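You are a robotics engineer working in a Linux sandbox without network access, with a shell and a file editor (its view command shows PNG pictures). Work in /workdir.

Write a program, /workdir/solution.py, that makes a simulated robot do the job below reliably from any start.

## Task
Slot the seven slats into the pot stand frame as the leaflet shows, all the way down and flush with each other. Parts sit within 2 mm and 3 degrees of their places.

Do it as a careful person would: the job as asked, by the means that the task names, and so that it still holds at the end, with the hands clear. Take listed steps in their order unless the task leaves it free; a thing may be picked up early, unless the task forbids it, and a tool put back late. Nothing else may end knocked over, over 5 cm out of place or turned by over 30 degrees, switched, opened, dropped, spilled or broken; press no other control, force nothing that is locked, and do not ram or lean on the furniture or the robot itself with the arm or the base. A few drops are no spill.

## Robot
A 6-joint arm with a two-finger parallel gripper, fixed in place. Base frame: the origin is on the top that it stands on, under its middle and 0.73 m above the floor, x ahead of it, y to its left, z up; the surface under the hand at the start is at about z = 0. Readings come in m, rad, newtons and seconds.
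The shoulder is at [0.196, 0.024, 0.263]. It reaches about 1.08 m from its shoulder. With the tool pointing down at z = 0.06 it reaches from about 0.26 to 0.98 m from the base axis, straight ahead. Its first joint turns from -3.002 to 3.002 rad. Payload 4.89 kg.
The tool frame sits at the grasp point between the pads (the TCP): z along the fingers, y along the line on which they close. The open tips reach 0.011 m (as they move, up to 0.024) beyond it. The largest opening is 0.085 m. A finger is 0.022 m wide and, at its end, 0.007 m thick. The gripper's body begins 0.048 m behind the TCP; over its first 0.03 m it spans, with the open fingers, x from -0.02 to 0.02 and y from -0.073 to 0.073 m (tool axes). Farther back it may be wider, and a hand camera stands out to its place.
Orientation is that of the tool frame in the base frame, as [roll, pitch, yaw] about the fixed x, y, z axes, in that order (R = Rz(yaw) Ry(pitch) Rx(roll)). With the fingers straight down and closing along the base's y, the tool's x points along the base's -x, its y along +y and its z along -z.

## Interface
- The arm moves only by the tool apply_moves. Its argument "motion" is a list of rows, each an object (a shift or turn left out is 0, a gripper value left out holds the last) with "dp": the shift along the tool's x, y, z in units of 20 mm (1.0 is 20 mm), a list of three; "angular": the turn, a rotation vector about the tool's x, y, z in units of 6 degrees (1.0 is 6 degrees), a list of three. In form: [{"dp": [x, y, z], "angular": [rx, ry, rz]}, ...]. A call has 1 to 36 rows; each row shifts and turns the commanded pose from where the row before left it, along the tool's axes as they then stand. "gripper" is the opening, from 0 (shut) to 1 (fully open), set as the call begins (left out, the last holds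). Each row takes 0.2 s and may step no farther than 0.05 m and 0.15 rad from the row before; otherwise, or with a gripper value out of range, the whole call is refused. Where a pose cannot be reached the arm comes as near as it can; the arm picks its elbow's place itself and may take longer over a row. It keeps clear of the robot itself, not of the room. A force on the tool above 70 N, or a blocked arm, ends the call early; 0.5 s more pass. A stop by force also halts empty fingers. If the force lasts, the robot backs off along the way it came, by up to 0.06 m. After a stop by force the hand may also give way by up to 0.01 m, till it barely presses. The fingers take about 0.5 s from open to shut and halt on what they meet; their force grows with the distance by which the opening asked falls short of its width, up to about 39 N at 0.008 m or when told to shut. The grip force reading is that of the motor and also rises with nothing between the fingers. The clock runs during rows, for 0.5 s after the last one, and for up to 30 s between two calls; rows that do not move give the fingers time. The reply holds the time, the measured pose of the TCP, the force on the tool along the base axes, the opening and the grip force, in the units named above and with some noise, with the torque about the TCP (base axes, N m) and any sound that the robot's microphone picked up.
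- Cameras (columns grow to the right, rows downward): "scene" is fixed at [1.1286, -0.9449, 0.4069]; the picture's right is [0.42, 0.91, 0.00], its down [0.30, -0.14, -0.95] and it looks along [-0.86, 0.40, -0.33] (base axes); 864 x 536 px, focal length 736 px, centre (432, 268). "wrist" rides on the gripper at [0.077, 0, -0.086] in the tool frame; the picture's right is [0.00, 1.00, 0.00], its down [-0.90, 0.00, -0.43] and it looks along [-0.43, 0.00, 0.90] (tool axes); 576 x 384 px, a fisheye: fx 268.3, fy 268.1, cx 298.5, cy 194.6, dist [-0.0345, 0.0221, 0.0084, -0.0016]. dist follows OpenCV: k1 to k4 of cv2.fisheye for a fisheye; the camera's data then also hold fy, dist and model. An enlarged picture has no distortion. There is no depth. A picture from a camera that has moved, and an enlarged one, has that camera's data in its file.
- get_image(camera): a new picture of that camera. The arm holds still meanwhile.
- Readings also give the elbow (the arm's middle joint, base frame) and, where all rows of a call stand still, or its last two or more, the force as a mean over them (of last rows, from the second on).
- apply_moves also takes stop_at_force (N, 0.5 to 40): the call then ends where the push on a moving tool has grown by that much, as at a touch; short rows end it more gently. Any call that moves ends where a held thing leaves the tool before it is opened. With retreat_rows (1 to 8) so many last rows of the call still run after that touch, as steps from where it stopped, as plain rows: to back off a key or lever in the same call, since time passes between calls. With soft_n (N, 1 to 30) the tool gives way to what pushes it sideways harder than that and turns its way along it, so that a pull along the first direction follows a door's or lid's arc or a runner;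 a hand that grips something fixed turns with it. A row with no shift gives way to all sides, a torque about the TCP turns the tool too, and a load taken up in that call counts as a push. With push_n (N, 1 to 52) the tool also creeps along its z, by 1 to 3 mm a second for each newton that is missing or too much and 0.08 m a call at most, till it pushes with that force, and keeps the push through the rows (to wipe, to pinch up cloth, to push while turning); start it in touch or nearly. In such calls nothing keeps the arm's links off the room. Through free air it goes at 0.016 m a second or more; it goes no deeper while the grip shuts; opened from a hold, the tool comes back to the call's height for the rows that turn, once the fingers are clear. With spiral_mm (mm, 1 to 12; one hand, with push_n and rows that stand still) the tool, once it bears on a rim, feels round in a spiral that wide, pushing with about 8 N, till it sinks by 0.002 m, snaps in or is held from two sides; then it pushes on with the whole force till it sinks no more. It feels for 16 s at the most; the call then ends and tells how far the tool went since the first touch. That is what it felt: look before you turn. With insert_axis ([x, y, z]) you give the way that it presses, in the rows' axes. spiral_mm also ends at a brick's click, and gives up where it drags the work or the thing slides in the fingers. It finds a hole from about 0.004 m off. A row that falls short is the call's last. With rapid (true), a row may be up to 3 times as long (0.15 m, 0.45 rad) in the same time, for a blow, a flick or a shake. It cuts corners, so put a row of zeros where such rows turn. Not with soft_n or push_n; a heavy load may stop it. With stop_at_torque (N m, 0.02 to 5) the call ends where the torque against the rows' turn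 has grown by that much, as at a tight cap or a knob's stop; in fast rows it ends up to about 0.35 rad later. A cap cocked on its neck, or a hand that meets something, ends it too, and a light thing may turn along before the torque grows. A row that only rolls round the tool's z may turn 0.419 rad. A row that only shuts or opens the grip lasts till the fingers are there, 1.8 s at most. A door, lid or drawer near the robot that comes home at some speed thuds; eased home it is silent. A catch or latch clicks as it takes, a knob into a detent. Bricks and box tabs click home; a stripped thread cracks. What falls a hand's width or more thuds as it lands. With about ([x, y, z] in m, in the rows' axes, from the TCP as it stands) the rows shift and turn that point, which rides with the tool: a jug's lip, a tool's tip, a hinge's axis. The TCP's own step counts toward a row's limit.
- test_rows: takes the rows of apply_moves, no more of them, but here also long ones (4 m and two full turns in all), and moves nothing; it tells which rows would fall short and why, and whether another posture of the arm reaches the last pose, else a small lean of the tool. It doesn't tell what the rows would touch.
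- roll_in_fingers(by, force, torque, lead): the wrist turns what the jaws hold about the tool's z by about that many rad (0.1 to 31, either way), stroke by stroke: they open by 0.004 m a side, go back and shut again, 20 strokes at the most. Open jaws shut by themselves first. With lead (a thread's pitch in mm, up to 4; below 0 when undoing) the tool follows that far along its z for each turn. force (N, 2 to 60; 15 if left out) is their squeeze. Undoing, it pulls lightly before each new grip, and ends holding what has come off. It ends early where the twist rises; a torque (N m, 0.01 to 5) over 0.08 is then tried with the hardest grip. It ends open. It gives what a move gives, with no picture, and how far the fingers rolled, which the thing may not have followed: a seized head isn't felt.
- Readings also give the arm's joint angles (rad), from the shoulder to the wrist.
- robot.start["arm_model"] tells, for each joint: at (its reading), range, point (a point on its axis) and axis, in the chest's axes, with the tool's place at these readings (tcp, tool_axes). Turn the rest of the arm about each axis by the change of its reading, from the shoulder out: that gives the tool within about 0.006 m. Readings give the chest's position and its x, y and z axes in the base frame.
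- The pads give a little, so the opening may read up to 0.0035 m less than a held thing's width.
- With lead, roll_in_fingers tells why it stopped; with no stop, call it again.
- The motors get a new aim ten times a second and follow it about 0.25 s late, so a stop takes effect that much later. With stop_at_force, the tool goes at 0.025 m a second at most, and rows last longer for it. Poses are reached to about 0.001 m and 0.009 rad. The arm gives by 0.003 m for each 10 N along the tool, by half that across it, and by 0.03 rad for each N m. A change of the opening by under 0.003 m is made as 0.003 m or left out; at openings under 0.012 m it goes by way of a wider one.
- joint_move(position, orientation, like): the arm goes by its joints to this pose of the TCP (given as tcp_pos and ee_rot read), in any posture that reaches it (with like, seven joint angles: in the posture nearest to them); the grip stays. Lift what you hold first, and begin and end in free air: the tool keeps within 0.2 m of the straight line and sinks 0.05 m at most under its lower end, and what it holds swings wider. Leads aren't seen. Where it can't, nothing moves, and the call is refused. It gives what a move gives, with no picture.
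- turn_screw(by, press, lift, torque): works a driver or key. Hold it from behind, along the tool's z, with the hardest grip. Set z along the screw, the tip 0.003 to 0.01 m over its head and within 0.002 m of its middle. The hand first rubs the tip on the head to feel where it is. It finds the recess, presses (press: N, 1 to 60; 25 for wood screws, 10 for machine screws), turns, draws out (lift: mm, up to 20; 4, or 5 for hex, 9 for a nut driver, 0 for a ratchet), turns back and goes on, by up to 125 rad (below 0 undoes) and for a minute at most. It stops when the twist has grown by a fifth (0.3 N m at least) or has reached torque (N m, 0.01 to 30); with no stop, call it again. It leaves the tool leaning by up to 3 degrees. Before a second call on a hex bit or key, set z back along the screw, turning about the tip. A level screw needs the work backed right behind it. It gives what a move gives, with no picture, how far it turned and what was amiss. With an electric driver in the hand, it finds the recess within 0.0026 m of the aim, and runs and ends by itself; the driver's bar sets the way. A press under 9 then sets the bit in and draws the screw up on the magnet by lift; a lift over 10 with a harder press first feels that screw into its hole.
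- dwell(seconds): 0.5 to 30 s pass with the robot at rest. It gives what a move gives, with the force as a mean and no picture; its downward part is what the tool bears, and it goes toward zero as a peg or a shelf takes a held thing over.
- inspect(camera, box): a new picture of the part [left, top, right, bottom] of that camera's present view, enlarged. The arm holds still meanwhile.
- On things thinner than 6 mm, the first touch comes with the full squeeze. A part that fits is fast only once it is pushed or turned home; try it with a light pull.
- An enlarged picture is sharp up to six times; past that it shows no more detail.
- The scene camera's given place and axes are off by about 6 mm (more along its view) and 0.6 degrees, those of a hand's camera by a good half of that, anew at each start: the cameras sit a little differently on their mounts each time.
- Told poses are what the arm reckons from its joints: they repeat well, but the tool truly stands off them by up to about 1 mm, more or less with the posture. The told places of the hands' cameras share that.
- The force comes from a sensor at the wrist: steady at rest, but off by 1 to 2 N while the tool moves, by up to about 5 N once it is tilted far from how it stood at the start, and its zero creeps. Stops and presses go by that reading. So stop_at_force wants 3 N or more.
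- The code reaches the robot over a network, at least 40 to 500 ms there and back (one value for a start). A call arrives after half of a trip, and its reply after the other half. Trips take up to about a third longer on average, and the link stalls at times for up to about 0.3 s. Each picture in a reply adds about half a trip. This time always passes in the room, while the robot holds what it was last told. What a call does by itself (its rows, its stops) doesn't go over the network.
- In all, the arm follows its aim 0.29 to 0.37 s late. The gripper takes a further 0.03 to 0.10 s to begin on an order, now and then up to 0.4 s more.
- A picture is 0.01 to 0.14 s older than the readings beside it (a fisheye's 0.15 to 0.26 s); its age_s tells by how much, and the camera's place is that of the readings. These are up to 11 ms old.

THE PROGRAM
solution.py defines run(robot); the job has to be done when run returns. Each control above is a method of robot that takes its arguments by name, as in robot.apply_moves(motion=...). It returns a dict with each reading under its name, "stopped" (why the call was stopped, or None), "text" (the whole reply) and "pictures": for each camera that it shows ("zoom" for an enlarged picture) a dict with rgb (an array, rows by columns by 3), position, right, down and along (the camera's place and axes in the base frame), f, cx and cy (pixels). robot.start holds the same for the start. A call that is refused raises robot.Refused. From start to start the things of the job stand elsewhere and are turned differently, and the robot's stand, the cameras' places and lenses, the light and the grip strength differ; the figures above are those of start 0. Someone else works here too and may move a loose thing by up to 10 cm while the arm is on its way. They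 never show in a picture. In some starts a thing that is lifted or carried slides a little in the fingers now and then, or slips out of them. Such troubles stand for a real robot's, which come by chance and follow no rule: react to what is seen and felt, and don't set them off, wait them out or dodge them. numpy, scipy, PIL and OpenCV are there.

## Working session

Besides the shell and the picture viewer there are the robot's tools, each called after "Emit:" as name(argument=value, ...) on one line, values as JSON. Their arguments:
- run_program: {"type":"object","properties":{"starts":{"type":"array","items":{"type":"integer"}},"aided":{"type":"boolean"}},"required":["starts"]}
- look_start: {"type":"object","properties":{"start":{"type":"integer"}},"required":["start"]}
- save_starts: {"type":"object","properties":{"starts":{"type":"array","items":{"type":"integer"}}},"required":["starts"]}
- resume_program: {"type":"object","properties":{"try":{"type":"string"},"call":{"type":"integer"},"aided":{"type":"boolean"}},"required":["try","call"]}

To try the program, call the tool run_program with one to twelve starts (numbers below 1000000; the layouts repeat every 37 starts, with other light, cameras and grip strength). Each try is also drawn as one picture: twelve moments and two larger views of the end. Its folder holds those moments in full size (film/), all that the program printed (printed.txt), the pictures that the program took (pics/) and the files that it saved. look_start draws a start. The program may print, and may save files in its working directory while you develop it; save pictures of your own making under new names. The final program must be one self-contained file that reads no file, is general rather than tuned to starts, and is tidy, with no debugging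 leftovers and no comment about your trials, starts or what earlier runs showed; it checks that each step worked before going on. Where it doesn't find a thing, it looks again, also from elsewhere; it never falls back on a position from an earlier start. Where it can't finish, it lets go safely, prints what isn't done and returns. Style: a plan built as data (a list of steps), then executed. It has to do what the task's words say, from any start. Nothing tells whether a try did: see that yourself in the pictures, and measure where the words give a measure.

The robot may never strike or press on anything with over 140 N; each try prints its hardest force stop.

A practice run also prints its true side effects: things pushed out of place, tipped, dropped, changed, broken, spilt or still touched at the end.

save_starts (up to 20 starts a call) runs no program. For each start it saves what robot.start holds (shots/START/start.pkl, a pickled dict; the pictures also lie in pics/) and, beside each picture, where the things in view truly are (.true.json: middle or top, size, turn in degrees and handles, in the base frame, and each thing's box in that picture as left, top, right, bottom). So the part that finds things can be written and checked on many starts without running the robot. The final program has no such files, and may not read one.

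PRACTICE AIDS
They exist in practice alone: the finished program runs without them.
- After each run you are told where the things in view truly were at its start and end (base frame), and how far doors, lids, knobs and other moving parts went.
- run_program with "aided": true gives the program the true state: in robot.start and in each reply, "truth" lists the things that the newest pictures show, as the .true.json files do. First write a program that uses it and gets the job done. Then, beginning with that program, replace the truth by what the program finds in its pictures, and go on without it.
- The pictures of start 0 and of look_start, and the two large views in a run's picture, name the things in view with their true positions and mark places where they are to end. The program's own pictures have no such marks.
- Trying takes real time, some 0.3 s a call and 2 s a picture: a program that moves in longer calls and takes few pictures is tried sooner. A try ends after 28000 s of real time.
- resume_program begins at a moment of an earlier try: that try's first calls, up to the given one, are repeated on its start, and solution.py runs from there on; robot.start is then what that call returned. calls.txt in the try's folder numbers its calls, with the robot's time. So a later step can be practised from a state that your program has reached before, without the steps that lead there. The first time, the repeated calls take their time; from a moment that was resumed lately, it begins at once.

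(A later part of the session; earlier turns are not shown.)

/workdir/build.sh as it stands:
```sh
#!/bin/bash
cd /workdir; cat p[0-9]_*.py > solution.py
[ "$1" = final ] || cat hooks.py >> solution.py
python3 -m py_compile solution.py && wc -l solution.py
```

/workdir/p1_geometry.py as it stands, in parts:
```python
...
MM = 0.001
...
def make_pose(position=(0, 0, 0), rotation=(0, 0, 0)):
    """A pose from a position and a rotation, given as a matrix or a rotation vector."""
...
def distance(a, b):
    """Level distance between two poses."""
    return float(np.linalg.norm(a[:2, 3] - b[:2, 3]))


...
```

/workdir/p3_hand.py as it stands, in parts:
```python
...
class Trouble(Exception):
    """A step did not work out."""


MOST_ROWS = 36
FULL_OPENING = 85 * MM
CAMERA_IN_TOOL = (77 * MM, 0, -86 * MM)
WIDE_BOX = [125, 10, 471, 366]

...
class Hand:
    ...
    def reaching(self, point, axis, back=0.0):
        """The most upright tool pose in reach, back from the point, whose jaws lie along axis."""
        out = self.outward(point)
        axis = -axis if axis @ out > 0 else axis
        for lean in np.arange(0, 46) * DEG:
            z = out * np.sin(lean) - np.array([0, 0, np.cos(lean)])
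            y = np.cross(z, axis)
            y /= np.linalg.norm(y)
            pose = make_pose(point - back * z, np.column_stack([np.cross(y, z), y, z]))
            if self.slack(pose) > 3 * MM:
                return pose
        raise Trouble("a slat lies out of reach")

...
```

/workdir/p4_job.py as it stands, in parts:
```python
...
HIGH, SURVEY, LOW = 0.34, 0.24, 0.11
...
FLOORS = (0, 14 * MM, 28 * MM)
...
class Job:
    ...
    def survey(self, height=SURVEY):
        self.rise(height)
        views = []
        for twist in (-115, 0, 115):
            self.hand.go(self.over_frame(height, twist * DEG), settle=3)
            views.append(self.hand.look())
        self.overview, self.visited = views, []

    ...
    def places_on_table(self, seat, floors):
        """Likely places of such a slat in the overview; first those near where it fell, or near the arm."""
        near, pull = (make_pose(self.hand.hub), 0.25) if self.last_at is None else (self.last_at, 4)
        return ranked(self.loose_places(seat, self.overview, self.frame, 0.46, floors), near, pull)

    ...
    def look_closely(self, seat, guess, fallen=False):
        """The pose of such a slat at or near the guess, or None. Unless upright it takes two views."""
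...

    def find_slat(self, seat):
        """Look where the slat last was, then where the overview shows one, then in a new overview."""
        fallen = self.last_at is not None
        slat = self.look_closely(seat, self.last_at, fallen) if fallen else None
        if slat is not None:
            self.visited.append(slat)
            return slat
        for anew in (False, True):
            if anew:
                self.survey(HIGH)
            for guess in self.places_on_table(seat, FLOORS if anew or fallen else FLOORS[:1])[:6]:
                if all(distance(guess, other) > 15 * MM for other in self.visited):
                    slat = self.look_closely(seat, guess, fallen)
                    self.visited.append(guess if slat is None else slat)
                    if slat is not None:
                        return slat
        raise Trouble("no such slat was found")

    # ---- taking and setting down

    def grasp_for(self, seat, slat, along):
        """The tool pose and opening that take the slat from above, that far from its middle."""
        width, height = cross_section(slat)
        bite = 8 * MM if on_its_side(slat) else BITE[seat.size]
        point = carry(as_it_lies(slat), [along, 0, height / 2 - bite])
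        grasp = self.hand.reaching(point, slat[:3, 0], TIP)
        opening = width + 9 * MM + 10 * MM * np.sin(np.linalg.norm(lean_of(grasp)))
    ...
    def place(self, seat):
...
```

Emit:
run_program(starts=[10,11,34,13], aided=true)

```text
start 10: the program ran to its end; ended at 729 s after 302 calls; force stops 0; side effects: none; picture: runs/029_start10/film.png
truly, at the start (base frame, m): pot stand frame middle [0.266, -0.653, 0.01], turned -40.0 degrees; long pale slat middle [0.36, -0.787, 0.01], turned -132.0 degrees; long red slat middle [0.324, -0.771, 0.01], turned -137.0 degrees; long pale slat middle [0.351, -0.871, 0.01], turned 37.0 degrees; short red slat middle [0.026, -0.62, 0.01], turned -45.0 degrees; short pale slat middle [0.079, -0.576, 0.01], turned 135.0 degrees; short pale slat middle [0.165, -0.452, 0.01], turned -72.0 degrees; short red slat middle [0.382, -0.504, 0.01], turned 137.0 degrees; blue network plug middle [0.075, -0.326, 0.007], turned -135.0 degrees
truly, at the end (base frame, m): pot stand frame middle [0.266, -0.654, 0.01], turned -40.0 degrees; long pale slat middle [0.243, -0.682, 0.018], turned -40.0 degrees; long red slat middle [0.266, -0.654, 0.018], turned -40.0 degrees; long pale slat middle [0.289, -0.626, 0.018], turned 140.0 degrees; short red slat middle [0.224, -0.619, 0.018], turned -130.0 degrees; short pale slat middle [0.252, -0.642, 0.018], turned 50.0 degrees; short pale slat middle [0.28, -0.666, 0.018], turned -130.0 degrees; short red slat middle [0.307, -0.689, 0.018], turned 50.0 degrees; pot stand leaflet middle [0.043, -0.865, 0.133], turned 138.0 degrees; yellow network plug middle [-0.007, -0.422, 0.007], turned -135.0 degrees; blue network plug middle [0.075, -0.326, 0.007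], turned -135.0 degrees
truly, parts that move: safe two key slides from 0 (shut) to 2 (open) mm: -0 at the start, -0 to -0 on the way, -0 at the end; safe three key slides from 0 (shut) to 2 (open) mm: -0 at the start, -0 to -0 on the way, -0 at the end; guest safe door turns from 0 (shut) to 92 (open) degrees: 0 at the start, 0 to 0 on the way, 0 at the end; music box crank turns from 0 (shut) to 360 (open) degrees: 0.1 at the start, 0.1 to 0.1 on the way, 0.1 at the end; alarm switch slides from 0 (shut) to 16 (open) mm: 0 at the start, 0 to 0 on the way, 0 at the end; safe one key slides from 0 (shut) to 2 (open) mm: -0 at the start, -0 to -0 on the way, -0 at the end; alarm clock minute button slides from 0 (shut) to 2 (open) mm: -0 at the start, -0 to -0 on the way, -0 at the end; alarm clock hour button slides from 0 (shut) to 2 (open) mm: -0 at the start, -0 to -0 on the way, -0 at the end
slot in the long red slat: injected move to the edge
slot in the second long pale slat: injected move to the edge
slot in the second short pale slat: injected move to the edge
slot in the second short red slat: injected move to the edge
All seven slats are in the frame, pressed home and flush.

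start 11: the program ran to its end; ended at 496 s after 238 calls; force stops 0; side effects: none; picture: runs/029_start11/film.png
truly, at the start (base frame, m): pot stand frame middle [0.227, -0.627, 0.01], turned 138.0 degrees; long pale slat middle [0.408, -0.768, 0.01], turned -140.0 degrees; long red slat middle [0.339, -0.723, 0.01], turned -151.0 degrees; long pale slat middle [0.411, -0.836, 0.01], turned -130.0 degrees; short red slat middle [0.302, -0.461, 0.01], turned 83.0 degrees; short pale slat middle [0.137, -0.423, 0.01], turned 66.0 degrees; short pale slat middle [0.423, -0.526, 0.01], turned -153.0 degrees; short red slat middle [0.506, -0.627, 0.01], turned 115.0 degrees; blue network plug middle [0.11, -0.291, 0.007], turned -135.0 degrees; yellow network plug middle [0.028, -0.387, 0.007], turned -135.0 degrees; black round plug middle [0.005, -0.245, 0.007], turned -135.0 degrees; white usb plug middle [-0.053, -0.246, 0.007], turned -135.0 degrees
truly, at the end (base frame, m): pot stand frame middle [0.228, -0.627, 0.01], turned 138.0 degrees; long pale slat middle [0.203, -0.654, 0.018], turned -42.0 degrees; long red slat middle [0.228, -0.626, 0.018], turned -42.0 degrees; long pale slat middle [0.493, -0.82, 0.01], turned -131.0 degrees; short red slat middle [0.302, -0.461, 0.01], turned 83.0 degrees; short pale slat middle [0.137, -0.423, 0.01], turned 66.0 degrees; short pale slat middle [0.423, -0.526, 0.01], turned -153.0 degrees; short red slat middle [0.34, -0.348, 0.01], turned 129.0 degrees; pot stand leaflet middle [0.12, -0.848, 0.133], turned 139.0 degrees; yellow network plug middle [0.028, -0.387, 0.007], turned -135.0 degrees; blue network plug middle [0.11, -0.291, 0.007], turned -135.0 degrees
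truly, parts that move: alarm switch slides from 0 (shut) to 16 (open) mm: 0 at the start, 0 to 0 on the way, 0 at the end; alarm clock minute button slides from 0 (shut) to 2 (open) mm: -0 at the start, -0 to -0 on the way, -0 at the end; alarm clock hour button slides from 0 (shut) to 2 (open) mm: -0 at the start, -0 to -0 on the way, -0 at the end; music box crank turns from 0 (shut) to 360 (open) degrees: 0.1 at the start, 0.1 to 0.1 on the way, 0.1 at the end; safe three key slides from 0 (shut) to 2 (open) mm: -0 at the start, -0 to -0 on the way, -0 at the end; safe two key slides from 0 (shut) to 2 (open) mm: -0 at the start, -0 to -0 on the way, -0 at the end; receipt drawer slides from 0 (shut) to 296 (open) mm: 0 at the start, 0 to 0 on the way, 0 at the end; safe one key slides from 0 (shut) to 2 (open) mm: -0 at the start, -0 to -0 on the way, -0 at the end
slot in the long red slat: injected move to the edge
slot in the first long pale slat: the slat slipped out of the fingers
slot in the second long pale slat: the slat is no longer where it was
slot in the second long pale slat: a slat lies out of reach
slot in the second long pale slat: a slat lies out of reach
slot in the second long pale slat: a slat lies out of reach
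slot in the second long pale slat: a slat lies out of reach
slot in the second long pale slat: a slat lies out of reach
Not done: slot in the second long pale slat; slot in the first short pale slat; slot in the second short pale slat; slot in the first short red slat; slot in the second short red slat; check the finished stand

start 34: the program ran to its end; ended at 1227 s after 467 calls; force stops 0; side effects: none; picture: runs/029_start34/film.png
truly, at the start (base frame, m): pot stand frame middle [0.32, -0.593, 0.01], turned 141.0 degrees; long pale slat middle [0.436, -0.718, 0.01], turned -138.0 degrees; long red slat middle [0.406, -0.692, 0.01], turned -131.0 degrees; long pale slat middle [0.438, -0.807, 0.01], turned -137.0 degrees; short red slat middle [0.191, -0.484, 0.01], turned -160.0 degrees; short pale slat middle [0.311, -0.344, 0.01], turned 179.0 degrees; short pale slat middle [0.222, -0.302, 0.01], turned -153.0 degrees; short red slat middle [0.479, -0.49, 0.01], turned -94.0 degrees; yellow network plug middle [0.063, -0.352, 0.007], turned -135.0 degrees; pot stand leaflet middle [0.059, -0.734, 0.133], turned 137.0 degrees; blue network plug middle [0.145, -0.256, 0.007], turned -135.0 degrees; black round plug middle [0.04, -0.21, 0.007], turned -135.0 degrees; white usb plug middle [-0.018, -0.211, 0.007], turned -135.0 degrees; wiring chart middle [-0.3, -0.384, 0.133], turned 135.0 degrees
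truly, at the end (base frame, m): pot stand frame middle [0.32, -0.593, 0.01], turned 141.0 degrees; long pale slat middle [0.298, -0.621, 0.018], turned -39.0 degrees; long red slat middle [0.32, -0.593, 0.018], turned -39.0 degrees; long pale slat middle [0.343, -0.565, 0.018], turned -39.0 degrees; short red slat middle [0.278, -0.559, 0.018], turned -129.0 degrees; short pale slat middle [0.334, -0.604, 0.018], turned 51.0 degrees; short pale slat middle [0.306, -0.582, 0.018], turned 51.0 degrees; short red slat middle [0.362, -0.627, 0.018], turned -129.0 degrees; pot stand leaflet middle [0.059, -0.734, 0.133], turned 137.0 degrees; yellow network plug middle [0.063, -0.352, 0.007], turned -135.0 degrees; blue network plug middle [0.145, -0.256, 0.007], turned -135.0 degrees
truly, parts that move: safe three key slides from 0 (shut) to 2 (open) mm: -0 at the start, -0 to -0 on the way, -0 at the end; guest safe door turns from 0 (shut) to 92 (open) degrees: 0 at the start, 0 to 0 on the way, 0 at the end; alarm switch slides from 0 (shut) to 16 (open) mm: 0 at the start, 0 to 0 on the way, 0 at the end; music box crank turns from 0 (shut) to 360 (open) degrees: 0.1 at the start, 0.1 to 0.1 on the way, 0.1 at the end; alarm clock minute button slides from 0 (shut) to 2 (open) mm: -0 at the start, -0 to -0 on the way, -0 at the end; safe two key slides from 0 (shut) to 2 (open) mm: -0 at the start, -0 to -0 on the way, -0 at the end; safe one key slides from 0 (shut) to 2 (open) mm: -0 at the start, -0 to -0 on the way, -0 at the end; alarm clock hour button slides from 0 (shut) to 2 (open) mm: -0 at the start, -0 to -0 on the way, -0 at the end
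slot in the long red slat: injected move to the edge
slot in the second long pale slat: the slat is no longer where it was
slot in the second long pale slat: injected move to the edge
slot in the second short pale slat: injected move to the edge
slot in the second short pale slat: the fingers missed the slat
slot in the second short red slat: injected move to the edge
slot in the second short red slat: the slat slipped out of the fingers
slot in the second short red slat: the slat slipped out of the fingers
All seven slats are in the frame, pressed home and flush.

start 13: the program ran to its end; ended at 739 s after 362 calls; force stops 0; side effects: none; picture: runs/029_start13/film.png
truly, at the start (base frame, m): pot stand frame middle [0.381, -0.733, 0.01], turned 140.0 degrees; long pale slat middle [0.547, -0.851, 0.01], turned 45.0 degrees; long red slat middle [0.48, -0.819, 0.01], turned -130.0 degrees; long pale slat middle [0.552, -0.901, 0.01], turned -142.0 degrees; short red slat middle [0.186, -0.614, 0.01], turned 137.0 degrees; short pale slat middle [0.431, -0.547, 0.01], turned -33.0 degrees; short pale slat middle [0.299, -0.552, 0.01], turned -54.0 degrees; short red slat middle [0.553, -0.67, 0.01], turned -165.0 degrees; blue network plug middle [0.216, -0.397, 0.007], turned -135.0 degrees; black round plug middle [0.111, -0.351, 0.007], turned -135.0 degrees; white usb plug middle [0.053, -0.353, 0.007], turned -135.0 degrees; yellow network plug middle [0.134, -0.493, 0.007], turned -135.0 degrees
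truly, at the end (base frame, m): pot stand frame middle [0.382, -0.733, 0.01], turned 140.0 degrees; long pale slat middle [0.358, -0.761, 0.018], turned 140.0 degrees; long red slat middle [0.381, -0.733, 0.018], turned -40.0 degrees; long pale slat middle [0.405, -0.706, 0.018], turned -40.0 degrees; short red slat middle [0.34, -0.698, 0.018], turned 50.0 degrees; short pale slat middle [0.368, -0.722, 0.018], turned -130.0 degrees; short pale slat middle [0.395, -0.745, 0.018], turned -130.0 degrees; short red slat middle [0.423, -0.768, 0.018], turned 50.0 degrees; pot stand leaflet middle [0.232, -0.933, 0.133], turned 143.0 degrees; yellow network plug middle [0.134, -0.493, 0.007], turned -135.0 degrees; blue network plug middle [0.216, -0.397, 0.007], turned -135.0 degrees
slot in the long red slat: injection skipped
slot in the long red slat: the slat slipped out of the fingers
slot in the second long pale slat: the arm was held up on its way
slot in the first short pale slat: the slat is no longer where it was
slot in the second short pale slat: injection skipped
slot in the second short red slat: injection skipped
All seven slats are in the frame, pressed home and flush.
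```

```bash
cd /workdir && n=$(grep -n "no longer where" runs/029_start11/log.txt | head -1 | cut -d: -f1) && sed -n "$((n-14)),$((n+70))p" runs/029_start11/log.txt | cut -c1-260; cat runs/029_start11/calls.txt | sed -n 150,200p | cut -c1-200
```

```text
    fit fit_loose_slat long pale sup 0.74 [1.   1.   0.65 0.86] n 146 at [ 410.56 -835.98   10.09  180.      0.     49.62] chg [ 3.15 -1.28 -0.09  0.    0.   -1.62]
    fit fit_loose_slat long pale sup 0.47 [0.   0.83 0.75 0.  ] n 108 at [ 409.33 -835.11    5.92  -90.      0.     49.62] chg [ 2.98  0.08  2.77  0.   -1.62 -0.  ]
    fit <lambda> long pale sup 0.96 [1.   1.   0.98 1.  ] n 142 at [ 410.67 -836.05   10.02    0.      0.     49.64] chg [0.   0.   0.01 0.   0.   0.  ]
    fit <lambda> long pale sup 0.63 [1.   0.   0.92 0.32] n 122 at [ 411.67 -841.28    7.04   90.      0.     49.63] chg [-1.29  0.72 -0.11  0.    0.    0.  ]
    fit <lambda> long pale sup 0.74 [1.   1.   0.65 0.86] n 146 at [ 410.55 -835.97   10.12  180.      0.     49.62] chg [ 0.01 -0.01 -0.03  0.    0.    0.  ]
    fit <lambda> long pale sup 0.47 [0.   0.83 0.76 0.  ] n 108 at [ 409.35 -835.12    5.85  -90.      0.     49.62] chg [ 0.    0.07 -0.02 -0.    0.    0.  ]
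= -> look_closely [ 410.67 -836.05   10.      0.      0.     49.64]
= grasp_points Seat(size='long', colour='pale', offset=-0.036000000000000004) [ 410.67 -836.05   10.      0.      0.     49.64] 
= -> grasp_points [  0. -36.  36. -71.  71.]
= pick Seat(size='long', colour='pale', offset=-0.036000000000000004) [ 410.67 -836.05   10.      0.      0.     49.64] 0.0 
  #174 367.8 pick z=57.4 lean=0 err [-1.   -0.02 -0.1   0.21 -0.11  0.14] F [-0.5, -0.2, -0.9] M [0.03, -0.08, 0.0] w 21.2  
      TRUE long pale slat [493, -820, 10] -131.0 0 [0.0, 0.02]
  view 42 pick g
    fit pick long pale sup 0.00 [0. 0. 0. 0.] n 0 at [ 410.67 -836.05   10.      0.      0.     49.64] chg [-0.  0.  0.  0.  0.  0.]
>> slot in the second long pale slat: the slat is no longer where it was
  #176 369.6 rise z=109.9 lean=0 err [-1.16  0.11  0.1   0.09 -0.23  0.14] F [0.2, -0.2, -0.7] M [0.04, 0.01, -0.01] w 21.2  
  #177 372.4 withdraw z=109.8 lean=0 err [-0.5   0.25  0.2  -0.32 -0.17  0.23] F [0.1, -0.9, -1.0] M [0.14, -0.01, -0.02] w 85.3  
  #178 375.0 rise z=239.5 lean=0 err [ 0.27 -0.    0.5  -0.21 -0.17  0.23] F [-0.2, -0.5, -1.2] M [0.08, -0.03, -0.01] w 85.3  
  test every row is in reach
  #180 378.5 spot_frame z=239.2 lean=0 err [ 0.15  0.14  0.8   0.09 -0.11  0.14] F [-0.6, -0.7, -1.1] M [0.09, -0.1, -0.01] w 85.3  
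  view 43 spot_frame find_frame
    fit spot_frame frame brown sup 1.00 [1. 1. 1. 1.] n 151 at [ 227.66 -626.21    9.02    0.      0.    138.18] chg [ 0.42 -0.91 -0.98  0.    0.   -1.82]
  #182 383.9 survey z=239.1 lean=0 err [ 0.33 -0.07  0.9  -0.21 -0.29  0.  ] F [-0.3, 0.1, -1.3] M [-0.01, -0.06, -0.01] w 85.3  
  view 44 survey take_stock
  #184 388.7 survey z=239.4 lean=0 err [-0.08  0.33  0.6   0.02 -0.17  0.07] F [-0.6, -0.4, -0.6] M [0.06, -0.1, 0.0] w 85.3  
  view 45 survey take_stock
  #186 393.6 survey z=239.6 lean=0 err [-0.13 -0.22  0.4  -0.03 -0.    0.  ] F [-0.1, 0.6, -1.1] M [-0.09, -0.02, -0.01] w 85.3  
  view 46 survey take_stock
    places long pale [(0.5, 489, -816, 48), (0.33, -48, -312, 135), (0.3, 451, -874, 60), (0.24, 575, -744, 31), (0.23, 475, -846, 60), (0.21, 437, -888, 60)]
= look_closely Seat(size='long', colour='pale', offset=-0.036000000000000004) [ -48.34 -312.21   10.      0.      0.    136.  ] False 
  test would fall short: row 22, 23, 24, 25, 26 (row 22: the arm would meet the robot's body; short by 0.007 m and 0.0 rad; no clear posture reaches the last pose from here)
  test would fall short: row 20, 21, 22, 23 (row 20: the arm would meet the robot's body; short by 0.028 m and 0.0 rad; no clear posture reaches the last pose from here; it does with the tool turned by [0.0,
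>> slot in the second long pale slat: a slat lies out of reach
  #190 397.5 withdraw z=239.6 lean=0 err [-0.13 -0.22  0.4  -0.03 -0.    0.  ] F [0.3, 0.4, -0.9] M [-0.06, 0.04, -0.01] w 85.3  
  test every row is in reach
  #192 403.1 spot_frame z=239.2 lean=0 err [-0.12  0.11  0.8   0.21 -0.   -0.11] F [-0.2, -0.1, -0.7] M [0.03, -0.06, -0.01] w 85.3  
  view 47 spot_frame find_frame
    fit spot_frame frame brown sup 1.00 [1. 1. 1. 1.] n 151 at [ 227.39 -626.55    9.07    0.      0.    138.16] chg [ 1.92 -1.86 -0.93  0.    0.   -1.84]
  #194 408.6 survey z=239.4 lean=0 err [ 0.26 -0.3   0.6   0.09 -0.17  0.03] F [0.6, 0.8, -1.2] M [-0.1, 0.07, -0.01] w 85.3  
  view 48 survey take_stock
  #196 413.4 survey z=239.1 lean=0 err [ 0.07  0.34  0.9   0.03 -0.17 -0.02] F [0.2, -0.2, -0.6] M [0.03, 0.02, -0.01] w 85.3  
  view 49 survey take_stock
  #198 418.2 survey z=239.0 lean=0 err [-0.53  0.14  1.    0.09 -0.11 -0.03] F [-0.8, 0.2, -1.3] M [-0.03, -0.12, -0.01] w 85.3  
  view 50 survey take_stock
    places long pale [(0.5, 491, -814, 48), (0.33, -46, -314, 135), (0.28, 451, -874, 60), (0.24, 439, -888, 60), (0.23, 469, -854, 60), (0.23, 489, -854, 31)]
= look_closely Seat(size='long', colour='pale', offset=-0.036000000000000004) [ -46.61 -314.55   10.      0.      0.    136.  ] False 
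  test would fall short: row 22, 23, 24, 25, 26 (row 22: the arm would meet the robot's body; short by 0.004 m and 0.0 rad; no clear posture reaches the last pose from here)
  test would fall short: row 20, 21, 22, 23 (row 20: the arm would meet the robot's body; short by 0.025 m and 0.0 rad; no clear posture reaches the last pose from here; it does with the tool turned by [0.0,
>> slot in the second long pale slat: a slat lies out of reach
  #202 422.1 withdraw z=239.0 lean=0 err [-0.53  0.14  1.    0.09 -0.11 -0.03] F [-0.8, 0.3, -1.3] M [-0.04, -0.11, -0.01] w 85.3  
  test every row is in reach
  #204 427.6 spot_frame z=239.4 lean=0 err [ 0.31  0.2   0.6   0.21 -0.   -0.31] F [0.4, -0.2, -0.5] M [0.03, 0.04, 0.0] w 85.3  
  view 51 spot_frame find_frame
    fit spot_frame frame brown sup 1.00 [1. 1. 1. 1.] n 151 at [ 227.6  -626.16    9.02    0.      0.    138.22] chg [ 0.09 -0.43 -0.98  0.    0.   -1.78]
  #206 433.2 survey z=239.5 lean=0 err [-0.11 -0.04  0.5   0.09  0.    0.11] F [0.3, -0.3, -0.9] M [0.04, 0.04, 0.0] w 85.3  
  view 52 survey take_stock
  #208 438.0 survey z=239.2 lean=0 err [ 0.09 -0.08  0.8  -0.09 -0.    0.18] F [0.2, -0.4, -0.6] M [0.07, 0.01, -0.01] w 85.3  
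  view 53 survey take_stock
  #210 442.8 survey z=239.3 lean=0 err [-0.23 -0.51  0.7  -0.02  0.11 -0.23] F [-0.4, -0.6, -1.3] M [0.09, -0.07, 0.0] w 85.3  
  view 54 survey take_stock
    places long pale [(0.51, 491, -814, 48), (0.31, -48, -314, 135), (0.28, 445, -880, 60), (0.23, 459, -866, 60), (0.23, 573, -748, 31), (0.22, 473, -850, 60)]
= look_closely Seat(size='long', colour='pale', offset=-0.036000000000000004) [ -48.4  -314.16   10.      0.      0.    136.  ] False 
  test would fall short: row 22, 23, 24, 25, 26 (row 22: the arm would meet the robot's body; short by 0.004 m and 0.0 rad; no clear posture reaches the last pose from here)
  test would fall short: row 20, 21, 22, 23 (row 20: the arm would meet the robot's body; short by 0.026 m and 0.0 rad; no clear posture reaches the last pose from here; it does with the tool turned by [0.0,
>> slot in the second long pale slat: a slat lies out of reach
  #214 446.9 withdraw z=239.3 lean=0 err [-0.23 -0.51  0.7  -0.02  0.11 -0.23] F [-0.5, -0.5, -1.3] M [0.07, -0.08, -0.01] w 85.3  
  test every row is in reach
  #216 452.4 spot_frame z=239.5 lean=0 err [-0.33  0.33  0.5   0.21  0.17 -0.05] F [0.0, 0.1, -1.0] M [-0.01, -0.02, 0.0] w 85.3  
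  view 55 spot_frame find_frame
    fit spot_frame frame brown sup 1.00 [1. 1. 1. 1.] n 151 at [ 227.37 -626.52    9.06    0.      0.    138.18] chg [ 1.87 -1.88 -0.94  0.    0.   -1.82]
  #218 457.9 survey z=239.1 lean=0 err [ 0.4  -0.2   0.9   0.21 -0.23 -0.26] F [0.3, 0.2, -0.9] M [-0.02, 0.02, -0.02] w 85.3  
  view 56 survey take_stock
  #220 462.7 survey z=239.4 lean=0 err [ 0.01  0.44  0.6   0.09 -0.23  0.03] F [-0.3, 0.0, -0.4] M [-0.01, -0.07, 0.01] w 85.3  
  view 57 survey take_stock
  #222 467.5 survey z=239.3 lean=0 err [-0.33 -0.11  0.7   0.02  0.11 -0.03] F [-0.2, 0.0, -0.8] M [0.01, -0.03, 0.01] w 85.3  
  view 58 survey take_stock
    places long pale [(0.5, 491, -816, 48), (0.33, -46, -314, 135), (0.3, 455, -870, 60), (0.25, 437, -890, 60), (0.24, 489, -854, 31), (0.22, 599, -808, 139)]
= look_closely Seat(size='long', colour='pale', offset=-0.036000000000000004) [ -46.63 -314.52   10.      0.      0.    136.  ] False 
  test would fall short: row 22, 23, 24, 25, 26 (row 22: the arm would meet the robot's body; short by 0.004 m and 0.0 rad; no clear posture reaches the last pose from here)
  test would fall short: row 20, 21, 22, 23 (row 20: the arm would meet the robot's body; short by 0.025 m and 0.0 rad; no clear posture reaches the last pose from here; it does with the tool turned by [0.0,
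>> slot in the second long pale slat: a slat lies out of reach
  #226 471.6 withdraw z=239.3 lean=0 err [-0.33 -0.11  0.7   0.02  0.11 -0.03] F [-0.2, 0.1, -0.9] M [-0.01, -0.04, 0.01] w 85.3  
  test every row is in reach
  #228 477.1 spot_frame z=239.5 lean=0 err [ 0.06  0.25  0.5   0.09  0.11 -0.25] F [-0.2, 0.0, -0.4] M [0.01, -0.05, -0.01] w 85.3  
  view 59 spot_frame find_frame
150 314.8 s apply_moves
151 316.3 s apply_moves
152 320.1 s apply_moves
153 323.2 s apply_moves
154 325.8 s apply_moves
155 327.6 s apply_moves
156 327.7 s inspect
157 329.4 s apply_moves
158 331.0 s apply_moves
159 332.7 s apply_moves
160 334.3 s apply_moves
161 336.9 s apply_moves
162 340.1 s apply_moves
163 341.7 s apply_moves
164 342.9 s apply_moves
165 344.4 s apply_moves
166 348.3 s apply_moves
167 349.6 s apply_moves
168 351.9 s apply_moves
169 352.0 s inspect
170 355.8 s apply_moves
171 355.9 s test_rows
172 361.9 s apply_moves
173 362.0 s inspect
174 367.8 s apply_moves
175 367.9 s inspect
176 369.6 s apply_moves
177 372.4 s apply_moves
178 375.0 s apply_moves
179 375.1 s test_rows
180 378.5 s apply_moves
181 378.6 s get_image
182 383.9 s apply_moves
183 384.1 s get_image
184 388.7 s apply_moves
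185 388.9 s get_image
186 393.6 s apply_moves
187 393.7 s get_image
188 396.4 s test_rows
189 396.5 s test_rows
190 397.5 s apply_moves
191 397.6 s test_rows
192 403.1 s apply_moves
193 403.3 s get_image
194 408.6 s apply_moves
195 408.7 s get_image
196 413.4 s apply_moves
197 413.5 s get_image
198 418.2 s apply_moves
199 418.3 s get_image
200 421.0 s test_rows
```

```bash
cd /workdir && for s in 10 34 13; do echo == $s; grep -n ">>\|INJECT\|= -> look_closely\|= turn_over\|= drag\|= -> pick False\|NOT-THERE" runs/029_start$s/log.txt | grep -v " press " | cut -c1-240; done
```

```text
== 10
51:= -> look_closely [ 324.19 -771.28   10.      0.      0.     43.35]
62:INJECT 0 (3, 0, 0.88) border 0.28400000000000003 free 1.0 r 0.883441976978688 [ 651.35 -656.42   10.      0.      0.     45.  ]
64:  #30 66.8 lower z=32.6 lean=0 err [  1.03  -0.34 -13.28  -0.38  -0.     0.08] F [0.6, 0.3, 0.7] M [-0.05, 0.07, 0.01] w 12.0 NOT-THERE 
67:>> slot in the long red slat: injected move to the edge
96:= -> look_closely [ 651.74 -655.69   10.      0.      0.     44.95]
116:  #60 142.5 insert z=46.0 lean=0 err [ 0.62 -0.1  -3.56  0.18 -0.09 -0.07] F [0.1, 0.6, 0.2] M [0.0, 0.06, 0.02] w 12.0 NOT-THERE 
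143:= -> look_closely [ 360.79 -787.34   10.      0.      0.     48.26]
192:= -> look_closely [ 351.29 -870.47   10.      0.      0.     37.36]
203:INJECT 2 (6, 20, 0.9) border 0.28400000000000003 free 1.0 r 0.8952417115849385 [ 467.14 -797.36   10.      0.      0.     65.  ]
205:  #103 245.2 lower z=32.2 lean=0 err [  0.35  -0.76 -12.88  -0.09  -0.     0.03] F [0.1, -0.1, 1.4] M [0.18, -0.03, 0.01] w 12.0 NOT-THERE 
208:>> slot in the second long pale slat: injected move to the edge
236:= -> look_closely [ 466.63 -796.65   10.      0.      0.     65.  ]
256:  #130 311.7 insert z=49.4 lean=0 err [-0.6   0.37 -7.6   0.02 -0.14  0.34] F [-0.1, -0.1, 0.3] M [0.01, -0.02, 0.0] w 12.0 NOT-THERE 
286:= -> look_closely [  79.1  -576.35   10.      0.      0.    135.18]
333:= -> look_closely [ 164.87 -452.28   10.      0.      0.    108.54]
344:INJECT 4 (3, 0, 0.9) border 0.28400000000000003 free 1.0 r 0.9001840833414442 [ 559.09 -749.23   10.      0.      0.     45.  ]
346:  #172 417.6 lower z=36.9 lean=0 err [ -0.96  -0.58 -17.58  -0.09  -0.     0.08] F [0.4, -0.6, 1.2] M [0.07, 0.01, 0.02] w 12.0 NOT-THERE 
349:>> slot in the second short pale slat: injected move to the edge
403:= -> look_closely [ 557.25 -750.33   10.    180.      0.     44.85]
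419:  #203 497.3 lower z=36.6 lean=0 err [  1.18   0.59 -17.3   -0.03   0.     0.6 ] F [0.0, 0.2, 0.4] M [-0.02, -0.02, 0.02] w 12.0 NOT-THERE 
460:= -> look_closely [ 229.52 -427.62   10.      0.      0.     50.85]
508:= -> look_closely [  26.54 -620.79   10.      0.      0.    134.66]
528:  #245 589.2 insert z=55.5 lean=0 err [ 0.61 -0.72 -3.27 -0.28 -0.01  0.26] F [0.0, -0.1, -0.1] M [0.02, -0.01, 0.02] w 12.0 NOT-THERE 
557:= -> look_closely [ 382.31 -503.94   10.      0.      0.    136.91]
568:INJECT 6 (10, 50, 0.9) border 0.28300000000000003 free 1.0 r 0.9018401789481834 [ 393.66 -837.88   10.      0.      0.     95.  ]
570:  #264 641.6 lower z=37.0 lean=0 err [  0.41  -1.28 -17.68  -0.21  -0.34   0.06] F [0.3, -0.2, 0.4] M [0.03, 0.03, 0.04] w 12.0 NOT-THERE 
573:>> slot in the second short red slat: injected move to the edge
601:= -> look_closely [ 392.21 -837.57   10.      0.      0.     94.96]
621:  #291 707.8 insert z=55.7 lean=0 err [ 1.62 -0.28 -2.05 -0.24 -0.4   0.16] F [-0.6, 0.1, -0.1] M [0.04, -0.02, 0.03] w 12.0 NOT-THERE 
639:>> All seven slats are in the frame, pressed home and flush.
== 34
51:= -> look_closely [ 406.51 -691.12   10.      0.      0.     48.97]
62:INJECT 0 (3, 0, 0.88) border 0.29 free 1.0 r 0.884057427614583 [ 682.42 -627.82   10.      0.      0.     45.  ]
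64:  #30 76.8 lower z=32.4 lean=0 err [  1.06  -0.73 -13.1   -0.32   0.    -0.32] F [0.4, 0.8, 0.3] M [-0.14, 0.07, 0.01] w 12.0 NOT-THERE 
67:>> slot in the long red slat: injected move to the edge
95:= -> look_closely [ 682.44 -627.31   10.      0.      0.     45.07]
144:= -> look_closely [ 437.31 -716.83   10.      0.      0.     41.3 ]
193:= -> look_closely [ 438.76 -806.     10.      0.      0.     42.49]
201:>> slot in the second long pale slat: the slat is no longer where it was
229:= -> look_closely [ 451.48 -720.48   10.      0.      0.     44.54]
240:INJECT 2 (6, 20, 0.9) border 0.291 free 1.0 r 0.9004916779627751 [ 463.35 -805.1    10.      0.      0.     65.  ]
242:  #119 317.9 lower z=32.3 lean=0 err [  1.58   1.   -12.95   0.02   0.11  -0.03] F [-0.2, -0.2, 0.0] M [0.01, -0.03, 0.02] w 12.0 NOT-THERE 
245:>> slot in the second long pale slat: injected move to the edge
274:= -> look_closely [ 465.18 -803.82   10.      0.      0.     64.84]
294:  #147 395.8 insert z=46.2 lean=0 err [ 1.35 -0.62 -2.97 -0.13 -0.04 -0.23] F [-0.3, 0.5, 0.4] M [0.0, 0.07, 0.03] w 12.0 NOT-THERE 
321:= -> look_closely [ 223.33 -300.34   10.      0.      0.     27.28]
369:= -> look_closely [ 313.03 -343.15   10.      0.      0.    179.1 ]
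380:INJECT 4 (3, 0, 0.9) border 0.29 free 1.0 r 0.9008981522619193 [ 562.19 -747.94   10.      0.      0.     45.  ]
382:  #189 517.2 lower z=39.4 lean=0 err [  2.58   0.4  -20.07  -0.32   0.12  -0.32] F [0.2, 0.1, 0.4] M [-0.05, 0.02, 0.02] w 12.0 NOT-THERE 
385:>> slot in the second short pale slat: injected move to the edge
440:= -> look_closely [ 563.44 -746.91   15.45 -174.28    0.24   45.19]
450:>> slot in the second short pale slat: the fingers missed the slat
505:= -> look_closely [ 564.43 -748.06   10.    180.      0.     45.2 ]
521:  #246 678.6 lower z=37.2 lean=1 err [  2.03  -4.82 -17.87  -0.32  -0.23  -0.56] F [0.1, -0.6, 0.4] M [0.04, 0.01, 0.03] w 12.0 NOT-THERE 
562:= -> look_closely [ 311.97 -384.53   10.      0.      0.    139.19]
609:= -> look_closely [ 191.51 -483.38   10.      0.      0.     19.39]
659:= -> look_closely [ 479.37 -489.08   10.      0.      0.     85.53]
670:INJECT 6 (10, 50, 0.9) border 0.28800000000000003 free 1.0 r 0.8759907470040688 [ 445.04 -786.83   10.      0.      0.     95.  ]
672:  #307 836.4 lower z=37.3 lean=0 err [  2.41   3.76 -17.97  -0.44  -0.06  -0.51] F [0.0, -0.1, 0.8] M [0.0, 0.01, 0.01] w 12.0 NOT-THERE 
675:>> slot in the second short red slat: injected move to the edge
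703:= -> look_closely [ 449.09 -785.15   10.      0.      0.     95.37]
716:>> slot in the second short red slat: the slat slipped out of the fingers
767:= -> look_closely [ 396.48 -688.87   10.   -180.      0.     54.87]
783:>> slot in the second short red slat: the slat slipped out of the fingers
834:= -> look_closely [ 319.52 -588.63   37.77  179.71    0.15  108.31]
850:  #396 1042.6 lower z=36.7 lean=0 err [  0.19   0.2  -17.39   0.09   0.07   0.07] F [-0.5, 0.6, 1.6] M [0.1, 0.05, 0.0] w 12.0 NOT-THERE 
882:= -> look_closely [ 353.06 -405.85   10.    180.      0.    140.53]
883:= turn_over Seat(size='short', colour='red', offset=-0.054000000000000006) [ 353.06 -405.85   10.    180.      0.    140.53] 
889:  #410 1077.5 lower z=126.2 lean=45 err [-75.13  -0.32 -75.12   0.17   0.08   0.14] F [-1.0, 0.8, 0.8] M [-0.17, -0.14, 0.05] w 12.0 NOT-THERE 
894:  #415 1095.6 lower z=25.7 lean=45 err [ 4.24  0.92 -4.05 -0.13 -0.02 -0.25] F [-0.5, -0.7, -0.2] M [0.2, 0.04, -0.11] w 19.9 NOT-THERE 
930:= -> look_closely [ 354.17 -404.82    6.    -90.     -0.    140.39]
931:= turn_over Seat(size='short', colour='red', offset=-0.054000000000000006) [ 354.17 -404.82    6.    -90.     -0.    140.39] 
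937:  #431 1138.1 lower z=126.4 lean=45 err [-76.23   0.71 -74.47   0.12   0.08  -0.09] F [-0.4, 0.6, 1.0] M [-0.08, -0.07, -0.04] w 19.9 NOT-THERE 
942:  #436 1155.6 lower z=30.1 lean=45 err [ 7.14  0.54 -7.2   0.18  0.21 -0.27] F [-0.2, -0.9, -1.4] M [0.26, 0.1, -0.09] w 12.0 NOT-THERE 
978:= -> look_closely [ 353.19 -403.6    10.      0.      0.    140.52]
1013:>> All seven slats are in the frame, pressed home and flush.
== 13
51:= -> look_closely [ 479.99 -818.41   10.      0.      0.     49.8 ]
62:INJECT 0 (3, 0, 0.88) border 0.296 free 1.0 r 1.032638255990708 [ 768.1  -751.71   10.      0.      0.     45.  ]
64:  #30 54.8 lower z=32.9 lean=0 err [ -0.16  -0.14 -13.57  -0.09   0.     0.03] F [-1.0, 0.0, 0.0] M [-0.01, -0.15, 0.01] w 12.0 NOT-THERE 
68:>> slot in the long red slat: injection skipped
111:= -> look_closely [ 479.89 -818.19   10.      0.      0.     49.74]
124:>> slot in the long red slat: the slat slipped out of the fingers
175:= -> look_closely [ 424.88 -771.34   30.39   -0.17    0.02   51.37]
191:  #91 174.1 lower z=32.9 lean=0 err [ -0.5   -0.62 -13.6   -0.21  -0.02  -0.15] F [-0.8, 0.1, -0.4] M [-0.01, -0.12, 0.01] w 12.0 NOT-THERE 
224:= -> look_closely [ 402.85 -444.32   10.      0.      0.    142.71]
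273:= -> look_closely [ 547.19 -850.63   10.      0.      0.     44.62]
320:= -> look_closely [ 552.37 -900.59   10.      0.      0.     38.16]
331:INJECT 2 (6, 20, 0.9) border 0.295 free 1.0 r 1.0007652031768575 [ 767.  -708.4   10.     0.     0.    65. ]
332:  #151 294.8 bring z=72.9 lean=24 err [  0.21  -9.9    2.2  -23.49   0.02   1.44] F [-0.5, 0.0, -1.1] M [-0.07, -0.1, 0.01] w 12.4 NOT-THERE ['out of reach, approached as far as the arm can: row 1 (row 1: joint 3 at its end (1 is at ']
333:>> slot in the second long pale slat: the arm was held up on its way
335:  #153 296.6 bring z=73.0 lean=24 err [  0.24 -11.4    2.1  -23.49   0.13   1.46] F [-0.1, -0.1, 0.2] M [0.01, -0.02, -0.01] w 12.4 NOT-THERE ['out of reach, approached as far as the arm can: row 1 (row 1: joint 3 at its end (1 is at ']
336:  #154 301.8 lower z=33.5 lean=24 err [-1.21  3.84 -9.49  0.    0.   -0.  ] F [-0.3, 0.7, 0.8] M [-0.15, -0.01, -0.01] w 12.0 NOT-THERE 
382:= -> look_closely [ 553.66 -903.29   10.      0.      0.     38.49]
402:  #187 375.1 insert z=49.5 lean=5 err [-0.49  0.05 -5.52  0.02  0.07  0.06] F [-0.6, 1.3, 0.9] M [-0.09, -0.02, 0.0] w 12.0 NOT-THERE 
431:= -> look_closely [ 431.76 -547.72   10.      0.      0.    147.35]
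439:>> slot in the first short pale slat: the slat is no longer where it was
467:= -> look_closely [ 493.95 -503.23   10.      0.      0.    149.11]
516:= -> look_closely [ 299.42 -552.24   10.      0.      0.    126.1 ]
527:INJECT 4 (3, 0, 0.9) border 0.295 free 1.0 r 1.0317020609143996 [ 781.82 -737.24   10.      0.      0.     45.  ]
529:  #245 500.1 lower z=35.9 lean=0 err [ -0.01  -0.09 -16.58   0.21   0.11   0.02] F [0.8, 0.4, 0.8] M [-0.06, 0.11, 0.02] w 12.0 NOT-THERE 
533:>> slot in the second short pale slat: injection skipped
584:= -> look_closely [ 299.23 -552.59   10.      0.      0.    125.92]
632:= -> look_closely [ 186.27 -614.12   10.      0.      0.    136.95]
680:= -> look_closely [ 553.13 -669.78   10.      0.      0.     15.31]
691:INJECT 6 (10, 50, 0.9) border 0.295 free 1.0 r 0.9780858870010195 [ 751.09 -692.23   10.      0.      0.     95.  ]
693:  #318 655.5 lower z=36.3 lean=0 err [ -0.46  -0.34 -17.     0.02  -0.     0.13] F [-0.2, 0.4, 0.5] M [-0.09, 0.07, 0.01] w 12.0 NOT-THERE 
697:>> slot in the second short red slat: injection skipped
741:= -> look_closely [ 552.75 -670.83   10.      0.      0.     15.09]
780:>> All seven slats are in the frame, pressed home and flush.
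```

```bash
cd /workdir && python3 - <<'E'
import re
p=open('p3_hand.py').read()
p=p.replace('''    """A step did not work out."""

''','''    """A step did not work out."""


class OutOfReach(Trouble):
    """The arm cannot get to a place."""

''',1)
p=p.replace('raise Trouble("a slat lies out of reach")','raise OutOfReach("a slat lies out of reach")')
open('p3_hand.py','w').write(p)
p=open('p4_job.py').read()
p=p.replace('raise Trouble("a slat lies out of reach")','raise OutOfReach("a slat lies out of reach")')
p=p.replace('(make_pose(self.hand.hub), 0.25)','(make_pose(self.hand.hub), 0.1)')
old=p[p.index('    def find_slat(self, seat):'):p.index('    # ---- taking and setting down')]
new='''    def guesses(self, seat):
        """Where the slat last was, then where the overview shows one, then where a new overview does."""
        fallen = self.last_at is not None
        if fallen:
            yield self.last_at
        for anew in (False, True):
            if anew:
                self.survey(HIGH)
            for guess in self.places_on_table(seat, FLOORS if anew or fallen else FLOORS[:1])[:6]:
                if all(distance(guess, other) > 15 * MM for other in self.visited):
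                    yield guess
                    self.visited.append(guess)

    def find_slat(self, seat):
        for guess in self.guesses(seat):
            with contextlib.suppress(OutOfReach):
                slat = self.look_closely(seat, guess, fallen=self.last_at is not None)
                if slat is not None:
                    self.visited.append(slat)
                    return slat
        raise Trouble("no such slat was found within reach")

'''
p=p.replace(old,new)
open('p4_job.py','w').write(p)
E
./build.sh
```

```text
1480 solution.py
```

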